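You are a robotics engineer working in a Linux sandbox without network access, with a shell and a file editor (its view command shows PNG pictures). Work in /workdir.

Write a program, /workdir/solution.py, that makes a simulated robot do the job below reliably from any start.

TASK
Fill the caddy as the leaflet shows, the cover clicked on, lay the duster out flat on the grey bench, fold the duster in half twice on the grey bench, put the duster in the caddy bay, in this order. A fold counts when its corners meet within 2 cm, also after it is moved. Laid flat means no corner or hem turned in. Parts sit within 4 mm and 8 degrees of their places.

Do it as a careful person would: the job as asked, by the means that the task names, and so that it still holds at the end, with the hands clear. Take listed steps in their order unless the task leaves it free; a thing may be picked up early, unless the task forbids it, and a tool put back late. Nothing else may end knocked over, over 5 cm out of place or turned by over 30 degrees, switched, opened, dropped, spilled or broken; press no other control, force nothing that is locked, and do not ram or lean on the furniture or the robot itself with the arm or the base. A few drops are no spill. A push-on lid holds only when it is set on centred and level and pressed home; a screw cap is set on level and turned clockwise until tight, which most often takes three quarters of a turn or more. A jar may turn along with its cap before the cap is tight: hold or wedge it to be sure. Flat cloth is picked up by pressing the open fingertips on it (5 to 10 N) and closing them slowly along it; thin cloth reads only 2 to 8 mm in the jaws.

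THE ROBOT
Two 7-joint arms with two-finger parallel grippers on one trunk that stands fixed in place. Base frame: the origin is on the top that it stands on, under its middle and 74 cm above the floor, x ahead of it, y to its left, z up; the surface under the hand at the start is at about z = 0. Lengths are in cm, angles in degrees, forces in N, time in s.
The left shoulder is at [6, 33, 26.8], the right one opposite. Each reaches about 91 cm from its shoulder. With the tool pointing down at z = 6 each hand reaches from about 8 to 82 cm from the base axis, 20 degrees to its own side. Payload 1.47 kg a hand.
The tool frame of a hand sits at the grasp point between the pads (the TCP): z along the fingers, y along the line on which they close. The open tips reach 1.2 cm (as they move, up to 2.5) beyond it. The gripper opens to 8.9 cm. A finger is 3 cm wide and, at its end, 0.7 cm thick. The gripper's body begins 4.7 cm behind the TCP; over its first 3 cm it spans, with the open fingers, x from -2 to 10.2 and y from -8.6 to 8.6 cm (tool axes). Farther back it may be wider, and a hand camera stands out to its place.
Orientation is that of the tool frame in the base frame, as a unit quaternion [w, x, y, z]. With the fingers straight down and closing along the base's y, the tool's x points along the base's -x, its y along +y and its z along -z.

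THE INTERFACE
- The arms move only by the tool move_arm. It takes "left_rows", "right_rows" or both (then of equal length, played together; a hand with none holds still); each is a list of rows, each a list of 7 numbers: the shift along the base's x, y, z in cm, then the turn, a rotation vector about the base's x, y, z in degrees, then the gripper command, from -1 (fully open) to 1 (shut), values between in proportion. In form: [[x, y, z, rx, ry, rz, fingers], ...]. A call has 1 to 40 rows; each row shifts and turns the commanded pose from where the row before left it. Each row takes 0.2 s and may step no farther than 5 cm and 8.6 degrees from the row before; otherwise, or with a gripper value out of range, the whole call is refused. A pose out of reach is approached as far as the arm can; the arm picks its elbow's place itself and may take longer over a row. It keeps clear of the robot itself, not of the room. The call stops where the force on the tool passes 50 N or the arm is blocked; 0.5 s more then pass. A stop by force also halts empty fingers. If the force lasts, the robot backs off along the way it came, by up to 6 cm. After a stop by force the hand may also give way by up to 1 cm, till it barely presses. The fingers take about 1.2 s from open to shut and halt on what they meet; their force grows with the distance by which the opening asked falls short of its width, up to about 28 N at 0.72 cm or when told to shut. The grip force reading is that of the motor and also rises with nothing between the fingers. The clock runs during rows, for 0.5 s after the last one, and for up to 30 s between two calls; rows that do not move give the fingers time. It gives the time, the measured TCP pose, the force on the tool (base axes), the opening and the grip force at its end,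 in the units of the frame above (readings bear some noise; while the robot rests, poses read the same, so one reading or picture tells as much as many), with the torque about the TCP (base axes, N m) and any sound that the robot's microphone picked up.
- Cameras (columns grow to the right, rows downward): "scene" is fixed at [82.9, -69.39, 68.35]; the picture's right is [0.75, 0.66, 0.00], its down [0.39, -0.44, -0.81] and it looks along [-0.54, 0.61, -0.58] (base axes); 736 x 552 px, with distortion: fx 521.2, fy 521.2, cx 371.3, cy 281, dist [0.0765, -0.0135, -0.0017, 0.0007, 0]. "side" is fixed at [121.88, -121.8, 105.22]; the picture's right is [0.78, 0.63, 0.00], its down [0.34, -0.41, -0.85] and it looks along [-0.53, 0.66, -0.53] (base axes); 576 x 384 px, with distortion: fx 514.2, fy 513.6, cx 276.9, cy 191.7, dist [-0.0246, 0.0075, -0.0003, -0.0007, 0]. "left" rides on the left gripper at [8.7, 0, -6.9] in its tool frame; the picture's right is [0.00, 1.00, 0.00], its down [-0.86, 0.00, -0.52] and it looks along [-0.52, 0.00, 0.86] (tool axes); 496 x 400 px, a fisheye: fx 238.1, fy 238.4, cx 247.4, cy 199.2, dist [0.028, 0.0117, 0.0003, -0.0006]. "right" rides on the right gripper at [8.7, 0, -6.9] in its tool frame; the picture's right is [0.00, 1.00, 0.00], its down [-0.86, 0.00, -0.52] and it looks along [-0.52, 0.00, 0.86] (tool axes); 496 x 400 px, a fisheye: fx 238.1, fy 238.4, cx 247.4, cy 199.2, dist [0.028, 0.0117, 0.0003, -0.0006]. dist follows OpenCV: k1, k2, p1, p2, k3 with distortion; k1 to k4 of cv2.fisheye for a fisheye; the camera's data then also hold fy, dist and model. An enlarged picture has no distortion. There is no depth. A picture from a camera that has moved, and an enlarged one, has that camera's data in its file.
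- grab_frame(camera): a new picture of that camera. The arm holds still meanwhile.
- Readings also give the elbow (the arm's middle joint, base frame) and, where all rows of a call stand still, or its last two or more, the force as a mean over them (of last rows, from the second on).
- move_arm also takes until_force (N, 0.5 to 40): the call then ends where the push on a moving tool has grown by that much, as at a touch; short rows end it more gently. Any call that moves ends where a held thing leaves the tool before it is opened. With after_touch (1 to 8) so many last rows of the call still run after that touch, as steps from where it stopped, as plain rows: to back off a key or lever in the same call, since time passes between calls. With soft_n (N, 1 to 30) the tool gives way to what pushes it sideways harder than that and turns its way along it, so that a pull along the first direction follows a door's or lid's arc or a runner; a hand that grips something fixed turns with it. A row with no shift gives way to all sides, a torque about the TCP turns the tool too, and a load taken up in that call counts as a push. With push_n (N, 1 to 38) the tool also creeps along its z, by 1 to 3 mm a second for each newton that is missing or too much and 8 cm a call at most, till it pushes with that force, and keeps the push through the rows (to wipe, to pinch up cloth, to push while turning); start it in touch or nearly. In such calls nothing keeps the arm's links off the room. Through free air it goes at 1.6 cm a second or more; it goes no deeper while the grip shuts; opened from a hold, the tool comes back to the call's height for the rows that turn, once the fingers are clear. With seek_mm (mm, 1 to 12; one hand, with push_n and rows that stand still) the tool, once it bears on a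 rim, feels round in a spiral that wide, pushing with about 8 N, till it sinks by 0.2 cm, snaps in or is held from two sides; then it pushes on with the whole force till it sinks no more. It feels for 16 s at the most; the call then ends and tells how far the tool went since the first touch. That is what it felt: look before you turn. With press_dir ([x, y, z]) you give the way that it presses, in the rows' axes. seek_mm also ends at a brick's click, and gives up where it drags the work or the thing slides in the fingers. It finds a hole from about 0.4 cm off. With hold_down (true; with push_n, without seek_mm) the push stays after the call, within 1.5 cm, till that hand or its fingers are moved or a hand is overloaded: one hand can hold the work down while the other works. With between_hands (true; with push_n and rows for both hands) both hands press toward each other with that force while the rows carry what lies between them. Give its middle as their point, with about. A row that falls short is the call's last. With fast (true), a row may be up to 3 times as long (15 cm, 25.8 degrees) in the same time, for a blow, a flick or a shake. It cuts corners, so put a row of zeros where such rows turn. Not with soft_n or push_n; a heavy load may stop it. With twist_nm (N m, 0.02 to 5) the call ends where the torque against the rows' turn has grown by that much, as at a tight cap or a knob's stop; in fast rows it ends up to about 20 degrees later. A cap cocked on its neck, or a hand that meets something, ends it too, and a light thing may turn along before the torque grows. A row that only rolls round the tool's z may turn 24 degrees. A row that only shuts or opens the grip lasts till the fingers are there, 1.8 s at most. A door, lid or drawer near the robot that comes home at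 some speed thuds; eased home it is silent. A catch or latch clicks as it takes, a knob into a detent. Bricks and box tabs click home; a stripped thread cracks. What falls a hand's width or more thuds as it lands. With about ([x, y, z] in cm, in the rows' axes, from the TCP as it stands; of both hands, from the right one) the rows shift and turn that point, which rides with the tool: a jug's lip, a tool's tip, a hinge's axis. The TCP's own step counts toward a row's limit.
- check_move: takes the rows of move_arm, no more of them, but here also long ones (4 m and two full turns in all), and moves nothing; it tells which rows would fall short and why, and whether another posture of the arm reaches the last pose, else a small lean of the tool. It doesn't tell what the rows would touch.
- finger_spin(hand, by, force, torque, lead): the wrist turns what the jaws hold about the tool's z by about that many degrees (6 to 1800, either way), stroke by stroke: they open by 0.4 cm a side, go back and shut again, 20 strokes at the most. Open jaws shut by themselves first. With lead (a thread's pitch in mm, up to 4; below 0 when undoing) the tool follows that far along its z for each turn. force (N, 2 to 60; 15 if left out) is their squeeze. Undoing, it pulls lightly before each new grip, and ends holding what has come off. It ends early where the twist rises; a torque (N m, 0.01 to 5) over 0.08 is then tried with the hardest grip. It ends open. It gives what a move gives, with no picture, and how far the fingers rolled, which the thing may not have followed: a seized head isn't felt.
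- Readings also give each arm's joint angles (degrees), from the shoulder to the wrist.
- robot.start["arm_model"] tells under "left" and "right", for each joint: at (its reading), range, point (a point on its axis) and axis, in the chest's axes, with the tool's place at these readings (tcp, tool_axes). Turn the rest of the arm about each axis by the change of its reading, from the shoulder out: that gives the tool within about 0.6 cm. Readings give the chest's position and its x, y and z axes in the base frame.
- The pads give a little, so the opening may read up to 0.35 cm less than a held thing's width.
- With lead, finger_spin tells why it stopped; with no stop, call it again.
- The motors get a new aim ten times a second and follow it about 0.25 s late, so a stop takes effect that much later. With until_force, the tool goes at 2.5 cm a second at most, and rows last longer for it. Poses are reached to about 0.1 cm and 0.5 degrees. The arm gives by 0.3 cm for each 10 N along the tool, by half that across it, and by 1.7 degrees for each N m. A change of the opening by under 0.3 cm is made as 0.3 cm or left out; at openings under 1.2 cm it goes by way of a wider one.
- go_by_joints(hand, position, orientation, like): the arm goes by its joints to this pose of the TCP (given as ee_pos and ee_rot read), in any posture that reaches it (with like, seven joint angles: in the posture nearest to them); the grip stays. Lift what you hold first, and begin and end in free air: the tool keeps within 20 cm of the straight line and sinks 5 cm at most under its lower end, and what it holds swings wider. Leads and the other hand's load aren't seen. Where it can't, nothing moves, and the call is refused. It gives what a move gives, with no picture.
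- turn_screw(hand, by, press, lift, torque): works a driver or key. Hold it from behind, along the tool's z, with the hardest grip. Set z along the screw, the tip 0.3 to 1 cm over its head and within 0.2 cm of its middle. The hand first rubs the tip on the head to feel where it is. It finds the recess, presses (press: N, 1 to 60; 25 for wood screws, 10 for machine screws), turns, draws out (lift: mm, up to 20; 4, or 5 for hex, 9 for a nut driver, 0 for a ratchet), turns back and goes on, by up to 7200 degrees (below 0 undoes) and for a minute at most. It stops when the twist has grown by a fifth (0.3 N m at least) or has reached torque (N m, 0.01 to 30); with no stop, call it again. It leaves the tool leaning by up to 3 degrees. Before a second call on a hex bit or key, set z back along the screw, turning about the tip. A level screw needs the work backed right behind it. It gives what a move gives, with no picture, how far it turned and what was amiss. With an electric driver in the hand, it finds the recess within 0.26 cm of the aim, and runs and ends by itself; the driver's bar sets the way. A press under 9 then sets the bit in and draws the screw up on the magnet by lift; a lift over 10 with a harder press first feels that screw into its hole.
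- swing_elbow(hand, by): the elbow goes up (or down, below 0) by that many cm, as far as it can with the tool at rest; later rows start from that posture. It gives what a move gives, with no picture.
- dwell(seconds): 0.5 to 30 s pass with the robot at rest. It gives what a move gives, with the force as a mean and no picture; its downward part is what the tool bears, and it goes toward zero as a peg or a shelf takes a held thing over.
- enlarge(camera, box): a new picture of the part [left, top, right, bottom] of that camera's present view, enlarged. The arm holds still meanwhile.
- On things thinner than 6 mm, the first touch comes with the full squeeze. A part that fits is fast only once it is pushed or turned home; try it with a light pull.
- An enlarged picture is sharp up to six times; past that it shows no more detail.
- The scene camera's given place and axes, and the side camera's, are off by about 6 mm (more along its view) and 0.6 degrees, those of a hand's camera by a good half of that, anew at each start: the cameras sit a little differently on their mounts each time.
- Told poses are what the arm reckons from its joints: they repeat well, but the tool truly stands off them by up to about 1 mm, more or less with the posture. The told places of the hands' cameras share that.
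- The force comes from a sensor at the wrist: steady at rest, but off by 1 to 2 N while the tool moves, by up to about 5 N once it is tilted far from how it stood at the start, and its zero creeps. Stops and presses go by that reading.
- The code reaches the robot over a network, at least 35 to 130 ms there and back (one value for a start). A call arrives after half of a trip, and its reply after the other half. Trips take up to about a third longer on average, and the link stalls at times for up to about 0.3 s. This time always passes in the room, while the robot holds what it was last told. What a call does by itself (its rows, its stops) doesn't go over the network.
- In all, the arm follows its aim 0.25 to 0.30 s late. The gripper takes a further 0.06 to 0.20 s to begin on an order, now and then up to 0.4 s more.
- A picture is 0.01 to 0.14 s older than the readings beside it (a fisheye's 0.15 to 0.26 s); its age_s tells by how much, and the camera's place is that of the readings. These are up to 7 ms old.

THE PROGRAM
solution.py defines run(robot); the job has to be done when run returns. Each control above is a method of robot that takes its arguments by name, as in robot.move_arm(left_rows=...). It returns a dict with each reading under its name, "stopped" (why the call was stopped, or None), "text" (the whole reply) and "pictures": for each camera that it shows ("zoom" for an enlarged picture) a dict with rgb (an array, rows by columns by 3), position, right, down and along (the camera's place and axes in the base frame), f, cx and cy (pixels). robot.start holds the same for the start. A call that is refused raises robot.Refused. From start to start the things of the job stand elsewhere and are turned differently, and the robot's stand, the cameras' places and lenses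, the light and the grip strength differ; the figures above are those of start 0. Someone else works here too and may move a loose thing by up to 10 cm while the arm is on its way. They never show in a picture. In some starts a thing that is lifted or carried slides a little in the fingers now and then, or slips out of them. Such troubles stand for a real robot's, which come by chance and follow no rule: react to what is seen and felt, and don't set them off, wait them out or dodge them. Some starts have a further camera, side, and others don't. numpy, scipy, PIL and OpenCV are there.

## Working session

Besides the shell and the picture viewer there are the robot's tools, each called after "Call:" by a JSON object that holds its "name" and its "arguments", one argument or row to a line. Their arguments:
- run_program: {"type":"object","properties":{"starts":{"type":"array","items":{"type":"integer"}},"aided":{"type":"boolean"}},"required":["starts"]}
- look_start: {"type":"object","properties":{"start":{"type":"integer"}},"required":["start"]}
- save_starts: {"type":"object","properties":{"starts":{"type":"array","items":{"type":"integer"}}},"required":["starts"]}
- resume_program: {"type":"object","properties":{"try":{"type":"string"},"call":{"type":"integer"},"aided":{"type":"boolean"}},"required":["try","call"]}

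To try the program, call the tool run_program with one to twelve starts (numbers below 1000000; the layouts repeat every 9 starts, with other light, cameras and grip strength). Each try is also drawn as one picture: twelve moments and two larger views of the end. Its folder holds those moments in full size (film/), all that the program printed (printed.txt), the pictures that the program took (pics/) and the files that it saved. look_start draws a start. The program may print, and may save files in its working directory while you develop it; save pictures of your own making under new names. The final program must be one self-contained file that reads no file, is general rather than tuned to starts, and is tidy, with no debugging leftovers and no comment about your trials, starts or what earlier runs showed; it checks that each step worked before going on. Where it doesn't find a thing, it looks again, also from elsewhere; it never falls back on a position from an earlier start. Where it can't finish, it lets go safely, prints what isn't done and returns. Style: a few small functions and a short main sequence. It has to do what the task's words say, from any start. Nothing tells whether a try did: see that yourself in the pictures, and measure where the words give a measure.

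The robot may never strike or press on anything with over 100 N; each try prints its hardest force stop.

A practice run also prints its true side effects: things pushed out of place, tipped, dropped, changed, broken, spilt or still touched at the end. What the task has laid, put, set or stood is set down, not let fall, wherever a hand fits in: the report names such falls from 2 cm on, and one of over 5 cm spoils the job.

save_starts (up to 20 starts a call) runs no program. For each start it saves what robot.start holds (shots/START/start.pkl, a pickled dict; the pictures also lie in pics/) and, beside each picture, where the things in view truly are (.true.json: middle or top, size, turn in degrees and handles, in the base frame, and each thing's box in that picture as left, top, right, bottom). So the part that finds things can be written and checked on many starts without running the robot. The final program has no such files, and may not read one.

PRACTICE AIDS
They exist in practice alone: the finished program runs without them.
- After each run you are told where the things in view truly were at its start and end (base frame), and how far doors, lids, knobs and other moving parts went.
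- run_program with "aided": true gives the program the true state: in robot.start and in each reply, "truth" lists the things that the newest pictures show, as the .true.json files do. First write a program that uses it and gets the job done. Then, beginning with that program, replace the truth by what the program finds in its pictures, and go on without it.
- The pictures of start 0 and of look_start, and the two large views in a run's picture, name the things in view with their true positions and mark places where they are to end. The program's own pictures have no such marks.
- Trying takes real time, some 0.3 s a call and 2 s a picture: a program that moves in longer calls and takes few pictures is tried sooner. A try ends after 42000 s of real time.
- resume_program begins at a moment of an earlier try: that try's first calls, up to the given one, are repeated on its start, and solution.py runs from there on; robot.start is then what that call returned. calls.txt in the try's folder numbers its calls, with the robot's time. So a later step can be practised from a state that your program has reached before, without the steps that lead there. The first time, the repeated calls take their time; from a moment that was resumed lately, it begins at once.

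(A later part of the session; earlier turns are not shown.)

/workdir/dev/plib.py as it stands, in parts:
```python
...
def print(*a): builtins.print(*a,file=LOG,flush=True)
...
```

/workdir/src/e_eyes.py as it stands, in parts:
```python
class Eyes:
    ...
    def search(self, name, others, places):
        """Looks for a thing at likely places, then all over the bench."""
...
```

Call:
{"name": "run_program", "arguments": {
  "starts": [117,118,119,120,121,122,123,124,125,126,127,128],
  "aided": true
}}

```text
start 117: the program ran to its end; ended at 1446 s after 726 calls; force stops 0; side effects: none; picture: runs/057_start117/film.png
truly, at the start (base frame, cm): pump bottle middle [33.5, -36.5, 6.6], turned 111.0 degrees; slim black marker middle [29.2, -25.3, 6.9], turned 111.0 degrees; slim orange marker middle [31.2, -30.4, 6.9], turned 111.0 degrees; red eraser middle [39.7, -24.6, 2.5], turned 111.0 degrees; pump cover middle [43.2, -33.9, 2.6], turned 111.0 degrees; duster middle [27.4, 2.8, 2.0], its own corners [[36.1, 7.5, 0.3], [35.7, -2.5, 0.4], [17.6, -3.1, 0.3], [26.1, 14.9, 0.6]], 29% lying open; grey bench top [12.6, -2.0, 0.0], turned -90.0 degrees; caddy bay top [37.6, 39.0, 0.6], turned 90.0 degrees; small parts board middle [36.4, -30.1, 1.9], turned 111.0 degrees; cleaning caddy middle [37.6, 35.0, 2.0], turned 90.0 degrees
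truly, at the end (base frame, cm): pump bottle middle [30.8, 25.4, 6.3], turned 111.0 degrees; slim black marker middle [36.4, 23.1, 6.2], turned 107.0 degrees; slim orange marker middle [36.5, 27.3, 6.2], turned 94.0 degrees; red eraser middle [43.2, 25.5, 2.4], turned 1.0 degrees; pump cover middle [30.8, 25.4, 10.8], turned 64.0 degrees; duster middle [35.1, 38.5, 2.6], its own corners [[39.7, 30.7, 1.4], [39.4, 31.5, 0.9], [40.2, 32.2, 2.9], [40.0, 30.9, 2.1]], 22% lying open; grey bench top [12.6, -2.0, 0.0], turned -90.0 degrees; caddy bay top [37.7, 39.4, 0.6], turned 90.0 degrees; cleaning caddy middle [37.7, 35.4, 2.0], turned 90.0 degrees; board eraser middle [68.0, 64.6, 25.9], turned 0.0 degrees
Setback (placing the cover): the cover has moved
Setback (placing the eraser): it slipped out of the fingers
Setback (placing the eraser): the eraser is not in the fingers
Setback (placing the eraser): the eraser is not in the fingers
Setback (placing the eraser): it slipped out of the fingers
Setback (placing the eraser): the eraser is not in its seat
Setback (placing the eraser): no safe way to take the eraser
Setback (placing the eraser): no safe way to take the eraser

start 118: the program ran to its end; ended at 970 s after 503 calls; force stops 0; side effects: none; picture: runs/057_start118/film.png
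truly, at the start (base frame, cm): pump bottle middle [30.6, -30.1, 6.6], turned 98.0 degrees; slim black marker middle [28.9, -18.2, 6.9], turned 98.0 degrees; slim orange marker middle [29.7, -23.7, 6.9], turned 98.0 degrees; red eraser middle [39.3, -19.8, 2.5], turned 98.0 degrees; pump cover middle [40.6, -29.7, 2.6], turned 98.0 degrees; duster middle [27.4, 2.8, 2.0], its own corners [[36.1, 7.5, 0.3], [35.7, -2.5, 0.4], [17.6, -3.1, 0.3], [26.1, 14.9, 0.6]], 29% lying open; grey bench top [12.6, -2.0, 0.0], turned -90.0 degrees; caddy bay top [37.6, 39.0, 0.6], turned 90.0 degrees; cleaning caddy middle [37.6, 35.0, 2.0], turned 90.0 degrees; small parts board middle [34.8, -24.5, 1.9], turned 98.0 degrees
truly, at the end (base frame, cm): pump bottle middle [30.6, 25.2, 6.3], turned 114.0 degrees; slim black marker middle [36.1, 22.9, 6.2], turned 111.0 degrees; slim orange marker middle [36.1, 27.2, 6.2], turned 112.0 degrees; red eraser middle [42.9, 25.3, 2.2], turned 0.0 degrees; pump cover middle [30.6, 25.2, 10.8], turned 93.0 degrees; duster middle [39.7, 37.8, 2.9], its own corners [[43.0, 30.5, 4.1], [44.2, 29.7, 3.3], [43.8, 29.7, 2.8], [44.0, 31.4, 2.1]], 20% lying open; grey bench top [12.6, -2.0, 0.0], turned -90.0 degrees; caddy bay top [37.4, 39.2, 0.6], turned 90.0 degrees; cleaning caddy middle [37.4, 35.2, 2.0], turned 90.0 degrees; board eraser middle [68.0, 64.6, 25.9], turned 0.0 degrees

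start 119: the program ran to its end; ended at 275 s after 122 calls; force stops 0; side effects: none; picture: runs/057_start119/film.png
truly, at the start (base frame, cm): pump bottle middle [6.8, -17.0, 6.6], turned 52.0 degrees; slim black marker middle [14.2, -7.5, 6.9], turned 52.0 degrees; slim orange marker middle [10.8, -11.9, 6.9], turned 52.0 degrees; red eraser middle [20.2, -16.1, 2.5], turned 52.0 degrees; pump cover middle [14.0, -23.9, 2.6], turned 52.0 degrees; duster middle [28.4, 10.9, 2.0], its own corners [[37.9, 8.1, 0.3], [30.5, 1.3, 0.4], [17.4, 13.6, 0.3], [36.1, 20.4, 0.6]], 29% lying open; grey bench top [14.6, 18.0, 0.0], turned -135.0 degrees; caddy bay top [61.2, 29.3, 0.6], turned 45.0 degrees; cleaning caddy middle [58.4, 26.5, 2.0], turned 45.0 degrees; small parts board middle [13.8, -16.1, 1.9], turned 52.0 degrees
truly, at the end (base frame, cm): pump bottle middle [6.9, -21.0, 2.8], turned -22.0 degrees; slim black marker middle [14.2, -7.5, 6.9], turned 52.0 degrees; slim orange marker middle [10.8, -11.9, 6.9], turned 52.0 degrees; red eraser middle [20.2, -16.1, 2.5], turned 52.0 degrees; pump cover middle [14.0, -23.9, 2.6], turned 52.0 degrees; duster middle [28.4, 10.9, 2.0], its own corners [[37.9, 8.1, 0.3], [30.5, 1.3, 0.4], [17.4, 13.6, 0.3], [36.1, 20.4, 0.6]], 29% lying open; grey bench top [14.6, 18.0, 0.0], turned -135.0 degrees; caddy bay top [61.2, 29.3, 0.6], turned 45.0 degrees; small parts board middle [13.8, -16.1, 1.9], turned 52.0 degrees
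Setback (placing the bottle): it slipped out of the fingers
Setback (placing the bottle): no safe way to take the bottle
Setback (placing the bottle): no safe way to take the bottle
Setback (placing the bottle): no safe way to take the bottle
Setback (placing the bottle): no safe way to take the bottle
Setback (placing the bottle): no safe way to take the bottle
Setback (placing the bottle): no safe way to take the bottle
Setback (placing the bottle): no safe way to take the bottle
Not done: placing the bottle

start 120: the program ran to its end; ended at 1019 s after 541 calls; force stops 0; side effects: none; picture: runs/057_start120/film.png
truly, at the start (base frame, cm): pump bottle middle [8.9, -11.6, 6.6], turned 19.0 degrees; slim black marker middle [20.2, -7.6, 6.9], turned 19.0 degrees; slim orange marker middle [15.0, -9.4, 6.9], turned 19.0 degrees; red eraser middle [20.7, -18.1, 2.5], turned 19.0 degrees; pump cover middle [11.2, -21.4, 2.6], turned 19.0 degrees; duster middle [28.4, 10.9, 2.0], its own corners [[37.9, 8.1, 0.3], [30.5, 1.3, 0.4], [17.4, 13.6, 0.3], [36.1, 20.4, 0.6]], 29% lying open; grey bench top [14.6, 18.0, 0.0], turned -135.0 degrees; caddy bay top [61.2, 29.3, 0.6], turned 45.0 degrees; cleaning caddy middle [58.4, 26.5, 2.0], turned 45.0 degrees; small parts board middle [15.2, -14.7, 1.9], turned 19.0 degrees
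truly, at the end (base frame, cm): pump bottle middle [46.4, 24.8, 6.3], turned 12.0 degrees; slim black marker middle [49.4, 19.5, 6.2], turned -38.0 degrees; slim orange marker middle [52.0, 22.8, 6.2], turned 24.0 degrees; red eraser middle [56.0, 17.0, 2.2], turned -39.0 degrees; pump cover middle [46.4, 24.8, 10.8], turned 25.0 degrees; duster middle [62.9, 27.9, 2.9], its own corners [[56.7, 26.4, 2.0], [53.8, 33.6, 2.1], [51.6, 30.5, 1.5], [56.8, 24.9, 5.7]], 26% lying open; grey bench top [14.6, 18.0, 0.0], turned -135.0 degrees; caddy bay top [60.5, 31.4, 0.6], turned 51.0 degrees; board eraser middle [100.8, 25.9, 25.9], turned -45.0 degrees; cleaning caddy middle [58.0, 28.3, 2.0], turned 51.0 degrees
Setback (folding and stowing the duster): the pinch missed the cloth

start 121: the program ran to its end; ended at 1039 s after 547 calls; force stops 0; side effects: none; picture: runs/057_start121/film.png
truly, at the start (base frame, cm): pump bottle middle [30.5, -35.4, 6.6], turned 86.0 degrees; slim black marker middle [31.3, -23.5, 6.9], turned 86.0 degrees; slim orange marker middle [30.9, -28.9, 6.9], turned 86.0 degrees; red eraser middle [41.1, -27.1, 2.5], turned 86.0 degrees; pump cover middle [40.4, -37.1, 2.6], turned 86.0 degrees; duster middle [27.4, 2.8, 2.0], its own corners [[36.1, 7.5, 0.3], [35.7, -2.5, 0.4], [17.6, -3.1, 0.3], [26.1, 14.9, 0.6]], 29% lying open; grey bench top [12.6, -2.0, 0.0], turned -90.0 degrees; caddy bay top [37.6, 39.0, 0.6], turned 90.0 degrees; small parts board middle [35.8, -30.8, 1.9], turned 86.0 degrees; cleaning caddy middle [37.6, 35.0, 2.0], turned 90.0 degrees
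truly, at the end (base frame, cm): pump bottle middle [31.1, 25.3, 6.3], turned 96.0 degrees; slim black marker middle [36.7, 23.1, 6.2], turned 108.0 degrees; slim orange marker middle [36.6, 27.4, 6.2], turned 94.0 degrees; red eraser middle [43.5, 25.4, 2.2], turned 0.0 degrees; pump cover middle [31.1, 25.3, 10.8], turned 113.0 degrees; duster middle [35.4, 38.4, 2.3], its own corners [[39.8, 30.4, 1.4], [39.5, 31.0, 0.9], [40.5, 32.1, 2.8], [40.3, 30.7, 2.1]], 22% lying open; grey bench top [12.6, -2.0, 0.0], turned -90.0 degrees; caddy bay top [37.9, 39.4, 0.6], turned 90.0 degrees; board eraser middle [68.0, 64.6, 25.9], turned 0.0 degrees; cleaning caddy middle [37.9, 35.4, 2.0], turned 90.0 degrees

start 122: the program ran to its end; ended at 1016 s after 553 calls; force stops 0; side effects: none; picture: runs/057_start122/film.png
truly, at the start (base frame, cm): pump bottle middle [32.1, -33.4, 6.6], turned 84.0 degrees; slim black marker middle [33.4, -21.5, 6.9], turned 84.0 degrees; slim orange marker middle [32.8, -26.9, 6.9], turned 84.0 degrees; red eraser middle [43.0, -25.5, 2.5], turned 84.0 degrees; pump cover middle [41.9, -35.4, 2.6], turned 84.0 degrees; duster middle [27.4, 2.8, 2.0], its own corners [[36.1, 7.5, 0.3], [35.7, -2.5, 0.4], [17.6, -3.1, 0.3], [26.1, 14.9, 0.6]], 29% lying open; grey bench top [12.6, -2.0, 0.0], turned -90.0 degrees; caddy bay top [37.6, 39.0, 0.6], turned 90.0 degrees; small parts board middle [37.6, -29.0, 1.9], turned 84.0 degrees; cleaning caddy middle [37.6, 35.0, 2.0], turned 90.0 degrees
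truly, at the end (base frame, cm): pump bottle middle [30.3, 25.2, 6.3], turned 112.0 degrees; slim black marker middle [35.9, 22.9, 6.2], turned 99.0 degrees; slim orange marker middle [35.9, 27.2, 6.2], turned 85.0 degrees; red eraser middle [42.7, 25.1, 2.2], turned -1.0 degrees; pump cover middle [30.3, 25.2, 10.8], turned 83.0 degrees; duster middle [34.2, 37.7, 2.9], its own corners [[39.9, 31.4, 2.0], [39.7, 30.2, 1.4], [39.3, 30.3, 0.9], [32.5, 31.7, 0.9]], 20% lying open; grey bench top [12.6, -2.0, 0.0], turned -90.0 degrees; caddy bay top [37.4, 39.1, 0.6], turned 89.0 degrees; cleaning caddy middle [37.3, 35.1, 2.0], turned 89.0 degrees; board eraser middle [68.0, 64.6, 25.9], turned 0.0 degrees

start 123: the program ran to its end; ended at 985 s after 542 calls; force stops 0; side effects: none; picture: runs/057_start123/film.png
truly, at the start (base frame, cm): pump bottle middle [31.4, -32.9, 6.6], turned 83.0 degrees; slim black marker middle [32.9, -21.0, 6.9], turned 83.0 degrees; slim orange marker middle [32.2, -26.5, 6.9], turned 83.0 degrees; red eraser middle [42.5, -25.3, 2.5], turned 83.0 degrees; pump cover middle [41.2, -35.2, 2.6], turned 83.0 degrees; duster middle [27.4, 2.8, 2.0], its own corners [[36.1, 7.5, 0.3], [35.7, -2.5, 0.4], [17.6, -3.1, 0.3], [26.1, 14.9, 0.6]], 29% lying open; grey bench top [12.6, -2.0, 0.0], turned -90.0 degrees; caddy bay top [37.6, 39.0, 0.6], turned 90.0 degrees; small parts board middle [37.0, -28.6, 1.9], turned 83.0 degrees; cleaning caddy middle [37.6, 35.0, 2.0], turned 90.0 degrees
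truly, at the end (base frame, cm): pump bottle middle [30.7, 25.1, 6.3], turned 108.0 degrees; slim black marker middle [36.3, 22.8, 6.2], turned 75.0 degrees; slim orange marker middle [36.3, 27.1, 6.2], turned 87.0 degrees; red eraser middle [43.1, 25.1, 2.2], turned -1.0 degrees; pump cover middle [30.7, 25.1, 10.8], turned 95.0 degrees; duster middle [34.1, 36.9, 3.3], its own corners [[35.3, 29.7, 1.3], [33.4, 30.0, 0.9], [39.5, 30.9, 1.4], [38.3, 29.8, 1.0]], 18% lying open; grey bench top [12.6, -2.0, 0.0], turned -90.0 degrees; caddy bay top [37.6, 39.1, 0.6], turned 90.0 degrees; board eraser middle [68.0, 64.6, 25.9], turned 0.0 degrees; cleaning caddy middle [37.6, 35.1, 2.0], turned 90.0 degrees

start 124: the program ran to its end; ended at 1156 s after 610 calls; force stops 0; side effects: none; picture: runs/057_start124/film.png
truly, at the start (base frame, cm): pump bottle middle [32.2, -34.4, 6.6], turned 109.0 degrees; slim black marker middle [28.4, -23.0, 6.9], turned 109.0 degrees; slim orange marker middle [30.2, -28.2, 6.9], turned 109.0 degrees; red eraser middle [38.8, -22.7, 2.5], turned 109.0 degrees; pump cover middle [42.0, -32.2, 2.6], turned 109.0 degrees; duster middle [27.4, 2.8, 2.0], its own corners [[36.1, 7.5, 0.3], [35.7, -2.5, 0.4], [17.6, -3.1, 0.3], [26.1, 14.9, 0.6]], 29% lying open; grey bench top [12.6, -2.0, 0.0], turned -90.0 degrees; caddy bay top [37.6, 39.0, 0.6], turned 90.0 degrees; small parts board middle [35.4, -28.1, 1.9], turned 109.0 degrees; cleaning caddy middle [37.6, 35.0, 2.0], turned 90.0 degrees
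truly, at the end (base frame, cm): pump bottle middle [31.1, 24.9, 6.3], turned 118.0 degrees; slim black marker middle [36.7, 22.6, 6.2], turned 116.0 degrees; slim orange marker middle [36.8, 27.0, 6.2], turned 119.0 degrees; red eraser middle [43.6, 24.8, 2.2], turned 0.0 degrees; pump cover middle [31.1, 24.9, 10.8], turned 113.0 degrees; duster middle [34.9, 39.3, 2.6], its own corners [[40.0, 32.3, 1.4], [40.8, 33.3, 1.0], [40.7, 32.8, 2.8], [40.2, 32.1, 2.1]], 21% lying open; grey bench top [12.6, -2.0, 0.0], turned -90.0 degrees; caddy bay top [38.1, 38.9, 0.6], turned 90.0 degrees; board eraser middle [68.0, 64.6, 25.9], turned 0.0 degrees; cleaning caddy middle [38.0, 34.9, 2.0], turned 90.0 degrees

start 125: the program ran to its end; ended at 1136 s after 601 calls; force stops 0; side effects: none; picture: runs/057_start125/film.png
truly, at the start (base frame, cm): pump bottle middle [30.0, -21.3, 6.6], turned 84.0 degrees; slim black marker middle [31.3, -9.4, 6.9], turned 84.0 degrees; slim orange marker middle [30.7, -14.8, 6.9], turned 84.0 degrees; red eraser middle [40.9, -13.5, 2.5], turned 84.0 degrees; pump cover middle [39.8, -23.4, 2.6], turned 84.0 degrees; duster middle [27.4, 12.8, 2.0], its own corners [[36.1, 17.5, 0.3], [35.7, 7.5, 0.4], [17.7, 6.9, 0.3], [26.1, 24.9, 0.6]], 29% lying open; grey bench top [12.6, 8.0, 0.0], turned -90.0 degrees; caddy bay top [37.6, 49.0, 0.6], turned 90.0 degrees; cleaning caddy middle [37.6, 45.0, 2.0], turned 90.0 degrees; small parts board middle [35.5, -16.9, 1.9], turned 84.0 degrees
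truly, at the end (base frame, cm): pump bottle middle [31.1, 35.5, 6.3], turned 71.0 degrees; slim black marker middle [36.7, 33.2, 6.2], turned 13.0 degrees; slim orange marker middle [36.7, 37.6, 6.2], turned 80.0 degrees; red eraser middle [43.5, 35.7, 2.2], turned 0.0 degrees; pump cover middle [31.1, 35.5, 10.8], turned 98.0 degrees; duster middle [38.3, 46.5, 3.1], its own corners [[46.4, 50.0, 2.0], [45.9, 50.0, 1.3], [45.5, 51.1, 0.9], [45.3, 50.7, 3.3]], 18% lying open; grey bench top [12.6, 8.0, 0.0], turned -90.0 degrees; caddy bay top [37.7, 49.6, 0.6], turned 91.0 degrees; cleaning caddy middle [37.7, 45.6, 2.0], turned 91.0 degrees
Setback (folding and stowing the duster): the pinch missed the cloth
Setback (folding and stowing the duster): a hem was turned back

start 126: the program ran to its end; ended at 1310 s after 657 calls; force stops 0; side effects: none; picture: runs/057_start126/film.png
truly, at the start (base frame, cm): pump bottle middle [33.5, -36.5, 6.6], turned 111.0 degrees; slim black marker middle [29.2, -25.3, 6.9], turned 111.0 degrees; slim orange marker middle [31.2, -30.4, 6.9], turned 111.0 degrees; red eraser middle [39.7, -24.6, 2.5], turned 111.0 degrees; pump cover middle [43.2, -33.9, 2.6], turned 111.0 degrees; duster middle [27.4, 2.8, 2.0], its own corners [[36.1, 7.5, 0.3], [35.7, -2.5, 0.4], [17.6, -3.1, 0.3], [26.1, 14.9, 0.6]], 29% lying open; grey bench top [12.6, -2.0, 0.0], turned -90.0 degrees; caddy bay top [37.6, 39.0, 0.6], turned 90.0 degrees; small parts board middle [36.4, -30.1, 1.9], turned 111.0 degrees; cleaning caddy middle [37.6, 35.0, 2.0], turned 90.0 degrees
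truly, at the end (base frame, cm): pump bottle middle [30.4, 25.1, 6.3], turned 105.0 degrees; slim black marker middle [36.0, 22.8, 6.2], turned 109.0 degrees; slim orange marker middle [36.1, 27.0, 6.2], turned 101.0 degrees; red eraser middle [42.8, 24.9, 2.2], turned 179.0 degrees; pump cover middle [30.4, 25.1, 10.8], turned 103.0 degrees; duster middle [49.9, 3.4, 1.4], its own corners [[52.4, -13.0, 0.3], [50.6, -11.7, 1.2], [47.9, 9.1, 1.5], [44.6, 14.6, 0.4]], 32% lying open; grey bench top [12.6, -2.0, 0.0], turned -90.0 degrees; caddy bay top [37.5, 39.0, 0.6], turned 89.0 degrees; small parts board middle [36.4, -30.0, 1.9], turned 110.0 degrees; cleaning caddy middle [37.5, 35.0, 2.0], turned 89.0 degrees
Setback (folding and stowing the duster): a hem was turned back

start 127: the program ran to its end; ended at 989 s after 506 calls; force stops 0; side effects: none; picture: runs/057_start127/film.png
truly, at the start (base frame, cm): pump bottle middle [30.6, -30.1, 6.6], turned 98.0 degrees; slim black marker middle [28.9, -18.2, 6.9], turned 98.0 degrees; slim orange marker middle [29.7, -23.7, 6.9], turned 98.0 degrees; red eraser middle [39.3, -19.8, 2.5], turned 98.0 degrees; pump cover middle [40.6, -29.8, 2.6], turned 98.0 degrees; duster middle [27.4, 2.8, 2.0], its own corners [[36.1, 7.5, 0.3], [35.7, -2.5, 0.4], [17.6, -3.1, 0.3], [26.1, 14.9, 0.6]], 29% lying open; grey bench top [12.6, -2.0, 0.0], turned -90.0 degrees; caddy bay top [37.6, 39.0, 0.6], turned 90.0 degrees; small parts board middle [34.8, -24.5, 1.9], turned 98.0 degrees; cleaning caddy middle [37.6, 35.0, 2.0], turned 90.0 degrees
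truly, at the end (base frame, cm): pump bottle middle [30.5, 24.7, 6.3], turned 134.0 degrees; slim black marker middle [36.1, 22.3, 6.2], turned 100.0 degrees; slim orange marker middle [36.1, 26.5, 6.2], turned 93.0 degrees; red eraser middle [43.0, 24.4, 2.2], turned -1.0 degrees; pump cover middle [30.5, 24.7, 10.8], turned 95.0 degrees; duster middle [39.2, 38.3, 2.3], its own corners [[43.2, 30.7, 2.6], [44.2, 30.4, 1.6], [44.4, 30.2, 0.9], [43.9, 31.9, 0.9]], 24% lying open; grey bench top [12.6, -2.0, 0.0], turned -90.0 degrees; caddy bay top [37.6, 38.5, 0.6], turned 89.0 degrees; cleaning caddy middle [37.5, 34.5, 2.0], turned 89.0 degrees; board eraser middle [68.0, 64.6, 25.9], turned 0.0 degrees

start 128: the program ran to its end; ended at 1371 s after 700 calls; force stops 0; side effects: none; picture: runs/057_start128/film.png
truly, at the start (base frame, cm): pump bottle middle [6.8, -17.0, 6.6], turned 52.0 degrees; slim black marker middle [14.2, -7.5, 6.9], turned 52.0 degrees; slim orange marker middle [10.8, -11.9, 6.9], turned 52.0 degrees; red eraser middle [20.2, -16.1, 2.5], turned 52.0 degrees; pump cover middle [14.0, -23.9, 2.6], turned 52.0 degrees; duster middle [28.4, 10.9, 2.0], its own corners [[37.9, 8.1, 0.3], [30.5, 1.3, 0.4], [17.4, 13.6, 0.3], [36.1, 20.4, 0.6]], 29% lying open; grey bench top [14.6, 18.0, 0.0], turned -135.0 degrees; caddy bay top [61.2, 29.3, 0.6], turned 45.0 degrees; cleaning caddy middle [58.4, 26.5, 2.0], turned 45.0 degrees; small parts board middle [13.8, -16.1, 1.9], turned 52.0 degrees
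truly, at the end (base frame, cm): pump bottle middle [46.9, 23.8, 6.3], turned 48.0 degrees; slim black marker middle [49.2, 18.2, 6.2], turned 60.0 degrees; slim orange marker middle [52.3, 21.3, 6.2], turned 40.0 degrees; red eraser middle [55.6, 15.0, 2.2], turned -45.0 degrees; pump cover middle [46.9, 23.8, 10.8], turned 37.0 degrees; duster middle [62.0, 28.0, 2.3], its own corners [[64.2, 35.0, 3.0], [62.4, 37.4, 1.9], [60.9, 37.7, 0.9], [62.5, 35.8, 4.3]], 24% lying open; grey bench top [14.6, 18.0, 0.0], turned -135.0 degrees; caddy bay top [61.6, 28.9, 0.6], turned 45.0 degrees; cleaning caddy middle [58.8, 26.1, 2.0], turned 45.0 degrees; board eraser middle [100.8, 25.9, 25.9], turned -45.0 degrees
Setback (placing the cover): the cover has moved
```

```bash
cd /workdir; python3 dev/ev4.py '057_*'; cat > dev/ev8.py <<'E'
# held corner relative to the mouth through a set-down (SNAP lines; last three snaps = touch, open, lift)
import sys,glob,re,numpy as np
rows=[]
for d in sorted(glob.glob('runs/'+sys.argv[1])):
    G=[];last=None
    for l in open(d+'/log.txt'):
        m=re.search(r'SNAP ([sf]\S+) \[(.*?)\] \[(.*?)\] (\[\[.*\]\])',l)
        if m:
            if last!=m[1]: G.append((m[1],[]))
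            last=m[1]; G[-1][1].append((np.array([m[2].split(),m[3].split()],float),np.array(eval(m[4]))))
        elif 'SEE' in l:
            if last: G[-1][1].append((float(re.search(r'open (\S+)',l)[1]),np.array(eval(re.search(r'\[\[.*\]\]',l).group()))))
            last=None
    for tag,S in G:
        if len(S)<6 or tag[0] not in sys.argv[2]: continue
        S=S[-6:]; u=S[3][0].mean(0)-S[2][0].mean(0); u[2]=0; u/=np.linalg.norm(u); o='%s %s'%(d[-3:],tag)
        for k,h in enumerate('LR'):
            i=np.linalg.norm(S[0][1]-S[0][0][k],axis=1).argmin(); m=S[2][0][k]
            a=S[0][1][i]-S[0][0][k]; j=min(set(range(4))-{i},key=lambda j:np.linalg.norm(S[-1][1][j]-S[-1][1][i]))
            o+=' | %s air %4.1f %4.1f z%.1f t%4.1f o%4.1f l%4.1f e%4.1f'%(h,a@u,a[2],m[2],*[(S[n][1][i]-m)@u for n in (2,3,4,-1)])+(' b %4.1f %4.1f'%tuple((S[n][1][j]-m)@u for n in (2,-1)) if tag[0]=='f' else '')
        print(o,S[-1][0])
E
python3 dev/ev8.py '057_*' f;  python3 dev/ev8.py '057_*' s
```

```text
057_start117  F1 L -0.1 1.0 R -0.1 0.8 top 2.3
   F2  0.1, 0.8,0.8| -0.1, 0.9,1.3|  0.1,-0.6,2.3| max 1.5 1.04 tilt 0
   CA B3 -1.1, 1.3,2.2| -0.9, 1.0,2.8| -0.7,-0.3,3.6| max 1.7 1.96 open 0.22 top 5.2
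   CA B1 -1.2, 1.1,1.3| -0.7, 1.1,2.1|  0.0, 0.0,2.8| max 1.6 2.16 open 0.22 top 5.9
   CA B2  0.1, 0.9,1.4|  0.4, 0.7,2.1|  1.0,-0.5,2.9| max 1.6 2.41 open 0.22 top 5.9
057_start118  F1 L 0.1 2.2 R -0.9 1.1 top 3.3
   F2 -0.7, 1.3,0.9|  0.1, 0.9,1.3| -1.2, 0.7,2.1| max 1.4 0.87 tilt 0
   CA B1 -0.2, 1.6,1.4|  0.3, 1.4,1.9| -1.1, 0.8,2.7| max 1.6 2.04 open 0.26 top 4.8
   CA B2 -0.3, 1.6,1.3|  0.1, 1.5,1.9| -1.4, 0.9,2.7| max 1.6 1.99 open 0.26 top 4.8
   CA B3 -0.2, 1.7,2.8|  0.2, 1.7,3.3| -1.0, 0.9,4.1| max 1.7 2.13 open 0.2 top 6.2
057_start120  F1 L -0.3 0.7 R -1.2 0.1 top 2.9
   F2 -0.5, 0.1,1.1| -0.3, 0.0,1.6|  0.1,-0.6,2.3| max 0.9 1.04 tilt -12
   CA B3  2.3, 0.4,1.0|  2.7, 0.1,1.4|  3.3,-1.3,2.2| max 3.5 2.4 open 0.21 top 5.8
   CA B1  3.0,-0.0,1.0|  3.4, 0.2,1.5|  4.1,-1.1,1.8| max 4.2 2.72 open 0.19 top 6.1
   CA B2  0.2, 3.8,2.1| -6.5,-0.1,2.0| -7.5,-1.2,5.7| max 9.2 2.4 open 0.26 top 7.3
057_start121  F1 L -0.6 1.0 R -0.0 0.7 top 2.5
   F2  0.1, 0.5,0.8| -0.2, 0.9,1.4|  0.0,-0.4,2.4| max 1.4 1.0 tilt 0
   CA B3 -0.5, 1.1,1.9| -0.2, 0.8,2.4|  0.4,-0.4,2.9| max 1.8 2.0 open 0.21 top 5.8
   CA B1  0.2, 0.4,1.8|  0.3, 0.4,2.4|  0.8,-0.8,3.2| max 1.3 2.32 open 0.21 top 5.6
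   CA B2  0.1, 0.7,1.4|  0.7, 0.5,2.1|  1.2,-0.8,2.8| max 1.8 2.4 open 0.22 top 5.5
057_start122  F1 L -0.7 1.1 R 0.5 0.5 top 2.6
   F2  0.5, 0.5,0.8|  0.4, 0.6,1.4|  0.7,-0.8,2.0| max 1.4 0.9 tilt 0
   CA B3  0.7, 1.2,1.1|  0.5, 1.4,1.7|  0.9, 0.3,2.4| max 1.5 2.03 open 0.22 top 5.2
   CA B1  0.3, 1.3,1.2|  0.5, 1.5,1.8|  0.8, 0.5,2.5| max 1.6 2.3 open 0.21 top 5.5
   CA B2  6.4, 2.6,0.9|  6.8, 2.8,1.4|  7.2, 1.7,2.0| max 7.4 2.42 open 0.2 top 6.1
057_start123  F1 L -3.4 1.0 R -0.0 0.2 top 3.3
   F2  0.2, 0.4,1.2| -0.8, 0.4,3.5|  0.0,-0.4,4.3| max 1.1 0.88 tilt 0
   CA B3  0.1, 0.7,1.4|  0.7, 0.3,2.2|  1.7,-0.2,3.4| max 1.8 2.12 open 0.22 top 5.9
   CA B1  0.2, 0.9,1.3|  0.2, 0.9,1.9|  1.1, 0.4,2.5| max 1.2 2.37 open 0.21 top 5.9
   CA B2  1.9, 0.5,1.3|  4.9, 0.6,1.0|  6.2,-0.4,1.4| max 6.2 2.6 open 0.18 top 7.2
057_start124  F1 L -0.6 1.4 R -1.5 0.7 top 2.4
   F2 -1.1, 0.9,0.8| -0.5, 0.8,1.3| -0.5, 0.2,2.0| max 1.4 0.87 tilt 0
   CA B3 -1.1, 0.9,1.4| -0.9, 0.9,2.0| -0.7, 0.2,2.7| max 1.4 2.32 open 0.23 top 6.0
   CA B1 -0.5, 0.0,2.5| -0.6, 0.6,3.2| -0.6,-0.0,3.7| max 0.8 2.41 open 0.22 top 5.6
   CA B2 -0.9, 0.9,1.4| -0.7, 1.1,2.1| -0.1, 0.5,2.8| max 1.3 2.6 open 0.21 top 5.5
057_start125  F1 L -3.5 0.8 R -3.3 0.7 top 3.3
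   F2 -2.1, 0.6,0.7| -0.4, 0.4,1.1| -1.9,-7.6,6.1| max 8.2 1.04 tilt 0
   CA B3  0.4,-0.7,1.8|  1.1, 0.3,2.2|  0.8,-1.1,3.2| max 1.5 2.11 open 0.22 top 5.2
   CA B1  0.7,-0.7,1.5|  1.1, 0.4,1.6|  1.5,-0.8,3.1| max 1.7 2.39 open 0.19 top 5.8
   CA B2 -1.1, 0.4,1.3| -1.1, 0.9,2.0| -0.4,-0.2,3.3| max 1.4 2.48 open 0.18 top 6.0
057_start126  F1 L -1.7 0.7 R 3.5 -0.5 top 2.7
057_start126  F1 L -2.6 0.8 R 1.8 -1.7 top 3.4
   F2  2.0,-1.8,1.0| -4.3, 0.6,4.6| -0.6,-7.5,5.7| max 8.9 1.03 tilt 0
057_start127  F1 L 0.8 1.2 R -0.1 1.4 top 2.6
   F2 -0.1, 1.4,0.7| -0.6, 1.5,1.3| -0.9, 0.5,2.2| max 1.6 0.83 tilt 0
   CA B1 -0.2, 1.6,1.2| -0.5, 1.4,1.8| -1.6, 1.0,2.7| max 1.9 2.08 open 0.27 top 3.5
   CA B2 -0.1, 1.5,1.3| -0.3, 1.3,1.9| -1.1, 0.8,2.7| max 1.5 2.08 open 0.27 top 3.5
   CA B3  0.5, 1.7,0.9|  0.3, 1.5,1.6| -0.7, 1.2,2.6| max 1.8 2.0 open 0.24 top 5.5
057_start128  F1 L -3.3 0.4 R -1.1 0.2 top 3.2
   F2 -0.8, 0.3,1.0| -4.6,-0.2,3.3| -1.2,-0.9,4.2| max 4.6 0.83 tilt -12
   CA B1 -0.9, 0.9,1.7| -3.8, 0.0,2.8| -1.2,-0.3,4.1| max 3.8 2.04 open 0.23 top 5.1
117 f1 | L air  0.8 -1.6 z0.9 t 1.3 o 3.6 l 4.3 e 4.3 b  4.3  4.4 | R air  0.6 -1.8 z0.9 t 1.4 o 3.7 l 3.6 e 3.6 b  3.6  3.7 0.49
118 f1 | L air  1.1 -1.0 z2.0 t 1.0 o 3.0 l 3.1 e 3.1 b  3.2  3.1 | R air  0.8 -1.6 z1.7 t 1.1 o 3.3 l 3.5 e 3.5 b  4.3  4.4 0.5
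120 f1 | L air  0.8 -2.2 z1.2 t 1.8 o 4.1 l 4.1 e 4.1 b  4.2  4.4 | R air  0.8 -1.5 z1.2 t 1.5 o 3.1 l 3.3 e 3.3 b  4.3  4.5 0.52
121 f1 | L air  0.7 -1.6 z1.0 t 1.2 o 3.7 l 3.8 e 3.8 b  4.2  4.4 | R air  0.9 -1.2 z1.0 t 1.4 o 3.8 l 4.1 e 4.1 b  3.8  4.0 0.51
122 f1 | L air  1.0 -1.6 z1.0 t 1.5 o 3.7 l 3.9 e 3.9 b  4.6  4.6 | R air  0.8 -1.1 z0.9 t 1.3 o 3.7 l 3.7 e 3.7 b  3.3  3.2 0.5
123 f1 | L air  0.7 -1.6 z1.9 t 0.2 o 0.3 l 0.4 e 0.4 b  3.9  3.8 | R air  0.7 -1.7 z1.6 t 1.4 o 2.1 l 3.6 e 3.6 b  3.6  3.6 0.5
124 f1 | L air  0.8 -1.3 z1.2 t 1.5 o 3.4 l 3.6 e 3.6 b  4.0  4.3 | R air  0.8 -2.0 z1.1 t 1.6 o 3.2 l 3.2 e 3.2 b  4.7  4.7 0.51
125 f1 | L air  0.2 -1.9 z1.9 t-0.3 o-1.0 l-0.9 e-0.9 b  3.1  2.5 | R air  0.9 -1.6 z2.0 t 0.5 o 1.3 l 1.3 e 1.3 b  3.7  4.5 0.51
126 f1 | L air  1.0 -2.6 z1.2 t-0.3 o 0.1 l 0.2 e 0.2 b  1.9  1.9 | R air  1.5 -2.5 z1.0 t 2.3 o 5.9 l 5.5 e 5.5 b  1.7  2.0 0.47
126 f1 | L air  0.9 -1.7 z1.9 t 0.8 o 0.2 l 0.4 e 0.4 b  3.4  3.0 | R air  1.7 -2.5 z1.7 t 2.4 o 5.4 l 5.2 e 5.2 b  3.2  3.4 0.47
127 f1 | L air  1.4 -0.7 z1.2 t 1.6 o 4.2 l 4.2 e 4.2 b  3.3  3.4 | R air  0.9 -1.5 z1.1 t 1.3 o 4.1 l 4.0 e 4.0 b  3.9  4.1 0.5
128 f1 | L air  0.5 -1.8 z1.8 t-0.6 o-1.2 l-1.1 e-1.1 b  2.7  2.1 | R air  0.6 -1.7 z1.9 t 1.2 o 3.4 l 3.6 e 3.6 b  4.5  4.7 0.5
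117 sp | L air  2.5 -2.7 z1.6 t 2.4 o 4.3 l 5.2 e10.4 | R air  1.7 -1.1 z1.4 t 1.8 o 3.8 l 4.3 e 5.1 0.77
117 sp | L air  3.2 -1.8 z1.1 t 3.3 o 6.1 l 5.9 e 8.4 | R air  0.7 -1.6 z0.9 t 1.5 o 3.8 l 3.9 e 4.4 0.99
117 sp | L air  1.0 -1.5 z0.8 t 1.6 o 3.8 l 4.0 e 4.3 | R air  1.0 -1.1 z0.8 t 1.4 o 3.7 l 4.0 e 5.4 1.0
118 sp | L air  2.4 -2.7 z1.2 t 3.1 o 6.3 l 6.3 e10.9 | R air  1.4 -2.4 z1.3 t 1.0 o 0.1 l-0.2 e 3.4 0.77
118 sp | L air  1.4 -1.5 z0.8 t 1.7 o 4.3 l 5.1 e 6.1 | R air  0.7 -1.6 z0.7 t 1.4 o 3.5 l 3.9 e 4.5 1.0
120 sp | L air  1.2 -0.3 z1.2 t 1.3 o 4.9 l 6.2 e 9.2 | R air  2.4 -2.7 z1.2 t 3.2 o 6.4 l 6.6 e 7.1 0.66
120 sp | L air  1.2 -1.4 z0.7 t 1.8 o 5.2 l 5.3 e 5.7 | R air  2.1 -2.7 z1.0 t 1.5 o 1.5 l 1.3 e 7.0 0.89
120 sp | L air  0.5 -2.1 z1.2 t 1.9 o 3.7 l 3.9 e 4.0 | R air  2.0 -2.5 z1.1 t 2.9 o 5.4 l 5.4 e 5.9 1.0
121 sp | L air  2.0 -2.7 z1.3 t 2.8 o 5.1 l 5.7 e 6.7 | R air  1.6 -1.2 z1.3 t 1.8 o 5.2 l 5.3 e 6.1 0.74
121 sp | L air  1.0 -1.6 z1.2 t 1.5 o 4.8 l 5.0 e 8.4 | R air  0.7 -1.7 z1.0 t 1.6 o 3.5 l 4.3 e 5.2 0.85
121 sp | L air  1.2 -1.5 z0.8 t 1.7 o 3.8 l 4.0 e 4.5 | R air  0.7 -1.2 z0.8 t 1.3 o 3.7 l 3.9 e 5.8 1.0
122 sp | L air  2.2 -2.2 z1.3 t 2.8 o 6.1 l 6.1 e 8.2 | R air  1.6 -0.2 z1.2 t 1.7 o 2.3 l 3.1 e 9.3 0.77
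122 sp | L air  0.6 -2.7 z1.0 t-0.1 o 2.4 l 2.6 e 4.8 | R air  0.6 -1.0 z1.0 t 1.1 o 3.8 l 3.9 e 5.6 0.96
122 sp | L air  0.9 -1.6 z0.7 t 1.6 o 3.9 l 3.9 e 4.4 | R air  0.6 -1.0 z0.5 t 1.3 o 3.7 l 3.9 e 4.4 1.0
123 sp | L air  3.5 -2.5 z1.5 t 3.0 o 3.1 l 3.2 e 8.7 | R air  1.6 -1.5 z1.5 t 1.8 o 4.5 l 4.7 e 5.8 0.8
123 sp | L air  0.1 -2.7 z1.2 t-2.0 o-2.4 l-2.8 e 1.6 | R air  0.6 -1.7 z1.0 t 1.4 o 3.6 l 3.8 e 4.4 0.92
123 sp | L air  1.1 -1.3 z0.8 t 1.6 o 3.7 l 3.9 e 4.3 | R air  0.9 -1.2 z0.7 t 1.4 o 3.6 l 3.9 e 4.5 1.0
124 sp | L air  3.8 -2.2 z1.6 t 3.2 o 4.0 l 4.2 e 4.6 | R air  1.7 -0.6 z1.5 t 1.7 o 5.2 l 5.2 e 6.3 0.76
124 sp | L air -0.9 -2.8 z1.1 t-1.9 o-2.2 l-2.1 e 1.0 | R air  0.5 -1.7 z0.9 t 1.5 o 3.9 l 4.2 e 5.3 0.86
124 sp | L air  0.9 -2.7 z1.1 t-0.1 o 2.0 l 2.1 e 4.6 | R air  1.1 -1.1 z1.0 t 1.6 o 3.9 l 4.3 e 5.6 0.94
124 sp | L air  0.7 -1.7 z0.7 t 1.5 o 4.0 l 4.0 e 4.3 | R air  0.7 -1.6 z0.7 t 1.5 o 3.9 l 4.0 e 4.5 1.0
125 sp | L air  2.6 -2.7 z1.4 t 3.2 o 7.0 l 6.6 e10.3 | R air  0.5 -2.3 z1.4 t-0.1 o-1.2 l-1.9 e 4.6 0.49
125 sp | L air  1.2 -0.7 z0.8 t 1.4 o 5.4 l 6.3 e 6.8 | R air -1.0 -2.6 z0.9 t-2.2 o-1.7 l-0.5 e 7.3 0.89
125 sp | L air  0.3 -1.7 z0.8 t 1.5 o 3.9 l 4.2 e 4.4 | R air  1.1 -1.3 z1.0 t 1.4 o 4.8 l 5.4 e 5.9 1.0
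126 sp | L air  2.6 -2.5 z1.8 t 3.1 o 4.8 l 5.6 e 6.5 | R air  1.5 -1.0 z1.5 t 1.5 o 4.4 l 6.2 e 6.6 0.76
126 sp | L air  0.2 -1.8 z0.9 t-1.0 o-0.9 l-0.7 e 5.7 | R air  2.3 -1.6 z0.8 t 3.0 o 4.4 l 4.4 e 4.7 0.99
126 sp | L air  0.4 -1.2 z1.6 t 0.3 o 0.4 l 1.3 e 5.0 | R air -3.4 -2.7 z1.3 t-3.8 o-3.7 l-3.2 e-2.2 0.64
126 sp | L air  0.8 -2.2 z1.0 t 1.6 o 4.0 l 4.0 e 4.4 | R air  0.7 -1.7 z0.9 t 1.6 o 4.0 l 4.1 e 4.6 1.0
127 sp | L air  1.8 -2.4 z1.4 t 2.3 o 6.0 l 5.7 e 9.1 | R air  1.2 -0.9 z1.5 t 1.4 o 2.9 l 3.5 e 8.5 0.73
127 sp | L air  0.5 -1.6 z0.8 t 1.5 o 4.5 l 4.8 e 6.0 | R air  0.8 -1.6 z0.6 t 1.5 o 3.2 l 3.8 e 4.5 1.0
128 sp | L air  0.7 -2.4 z1.6 t-0.1 o-0.6 l 0.9 e 5.3 | R air  2.3 -2.8 z1.3 t 2.9 o 5.7 l 6.3 e 8.0 0.64
128 sp | L air -5.2 -2.2 z1.5 t-5.5 o-6.9 l-6.9 e-6.8 | R air -2.1 -2.8 z1.4 t-2.5 o-2.6 l-2.2 e-0.1 0.59
128 sp | L air  0.9 -0.8 z1.2 t 1.2 o 3.6 l 5.0 e10.7 | R air -2.0 -2.6 z1.6 t-3.0 o-3.5 l-2.4 e 3.6 0.53
128 sp | L air -3.6 -2.5 z1.4 t-3.5 o-4.7 l-4.9 e-0.4 | R air -0.0 -2.0 z1.4 t-0.9 o-0.7 l-0.6 e 3.0 0.54
128 sp | L air  0.6 -0.9 z1.5 t 0.7 o 0.2 l 1.1 e 8.3 | R air -5.0 -2.6 z1.8 t-5.5 o-5.8 l-6.0 e-3.9 0.57
128 sp | L air  3.2 -2.5 z1.2 t 3.4 o 6.4 l 6.4 e 7.2 | R air  1.1 -1.4 z1.1 t 1.5 o 4.9 l 5.0 e 5.1 0.76
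128 sp | L air -0.1 -2.0 z1.3 t-1.3 o 1.5 l 3.7 e 4.6 | R air  0.8 -1.5 z1.2 t 1.4 o 3.6 l 4.1 e 6.0 1.0
```

```bash
cd /workdir && cat dev/sv.py; python3 dev/sv.py 057_start117,057_start121,057_start122,057_start118,057_start127 c0 s 5 330; cat > /tmp/t.py <<'E'
import sys,glob,pickle,numpy as np
def tl(w): return np.sqrt(5.5**2-(w/2-.9)**2)-3
def tips(w): return w[0]+tl(w[2])*w[1][:,2]
for d in sorted(glob.glob('/workdir/runs/'+sys.argv[1])):
    try: E=pickle.load(open(d+'/events.pkl','rb'))
    except Exception: continue
    for p in E:
        if p['kind']=='pinch' and p['truth']['lies_open']>.985 and len(p['stroke']['left'])<25:
            c=np.array(p['truth']['own_corners']); o=d[-3:]
            for h,s in p['stroke'].items():
                m=tips(s[2]); u=(tips(s[3])-m)*(1,1,0); u/=np.linalg.norm(u); i=np.linalg.norm(c-m,axis=1).argmin()
                o+=' | %s centre %.2f side %.2f z %.1f w %.2f tipz %.2f'%(h[0],(m-c[i])@u,abs(np.cross(m-c[i],u)[2]),c[i][2],p['w'][h],tips(p['pose'][h])[2])
            print(o)
E
python3 /tmp/t.py '057_*'; cp /tmp/t.py dev/ev9.py
```

```text
# montage of snaps: sv.py RUNGLOB TAGPREFIX CAMS [cols] [w] [slice]
import sys,glob,pickle,cv2,numpy as np
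sys.path.insert(0,'/workdir'); from mont import mont
a=sys.argv; ims=[]; cols=int(a[4]) if len(a)>4 else 8; w=int(a[5]) if len(a)>5 else 200
for d in sum((sorted(glob.glob('/workdir/runs/'+g)) for g in a[1].split(',')),[]):
    try: S=pickle.load(open(d+'/snaps.pkl','rb'))
    except Exception: continue
    for cam in a[3]:
        import re
        L=[s for s in S if re.match(a[2],s[0]) and s[2][0]==cam]
        if len(a)>6: L=eval('L[%s]'%a[6]) if ':' in a[6] else [L[int(k)] for k in a[6].split(',') if int(k)<len(L)]
        for tag,n,c,j in L:
            im=cv2.imdecode(j,1); im=np.clip(im*(225/np.percentile(im,98)),0,255).astype(np.uint8); im=cv2.resize(im,(w,w),interpolation=cv2.INTER_AREA)
            cv2.putText(im,'%s %s %s%d'%(d.split('start')[1],tag,cam,n),(2,12),0,.4,(0,255,0),1); ims.append(im)
mont(ims,cols=cols,w=w)
117 | l centre 3.52 side 1.49 z 0.5 w 0.60 tipz 0.38 | r centre 3.27 side 1.65 z 0.3 w 0.64 tipz 0.38
118 | l centre 3.17 side 1.71 z 0.3 w 0.45 tipz 0.32 | r centre 3.32 side 1.60 z 0.3 w 0.45 tipz 0.43
120 | l centre 3.17 side 1.59 z 0.3 w 0.44 tipz 0.90 | r centre 3.50 side 1.23 z 0.8 w 0.52 tipz 0.38
121 | l centre 3.30 side 1.53 z 0.4 w 0.44 tipz 0.37 | r centre 2.92 side 1.50 z 0.3 w 0.48 tipz 0.35
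122 | l centre 3.56 side 1.23 z 0.7 w 0.47 tipz 0.41 | r centre 3.50 side 1.73 z 0.4 w 0.62 tipz 0.17
123 | l centre 3.14 side 1.41 z 0.3 w 0.60 tipz 0.40 | r centre 3.21 side 1.58 z 0.3 w 0.60 tipz 0.39
124 | l centre 3.54 side 1.26 z 0.3 w 0.48 tipz 0.43 | r centre 3.65 side 1.38 z 0.3 w 0.67 tipz 0.46
125 | l centre 3.70 side 1.00 z 0.3 w 0.43 tipz 0.36 | r centre 3.39 side 1.54 z 0.6 w 0.41 tipz 0.45
126 | l centre 3.93 side 1.60 z 0.3 w 0.60 tipz 0.43 | r centre 4.18 side 0.55 z 0.5 w 0.44 tipz 0.36
126 | l centre 3.58 side 1.40 z 0.7 w 0.48 tipz 0.43 | r centre 3.97 side 1.40 z 0.3 w 0.44 tipz 0.36
127 | l centre 3.26 side 1.65 z 0.6 w 0.47 tipz 0.36 | r centre 3.10 side 1.56 z 0.8 w 0.47 tipz 0.40
128 | l centre 3.52 side 1.28 z 0.3 w 0.44 tipz 0.41 | r centre 3.04 side 1.82 z 0.6 w 0.44 tipz 0.39
```

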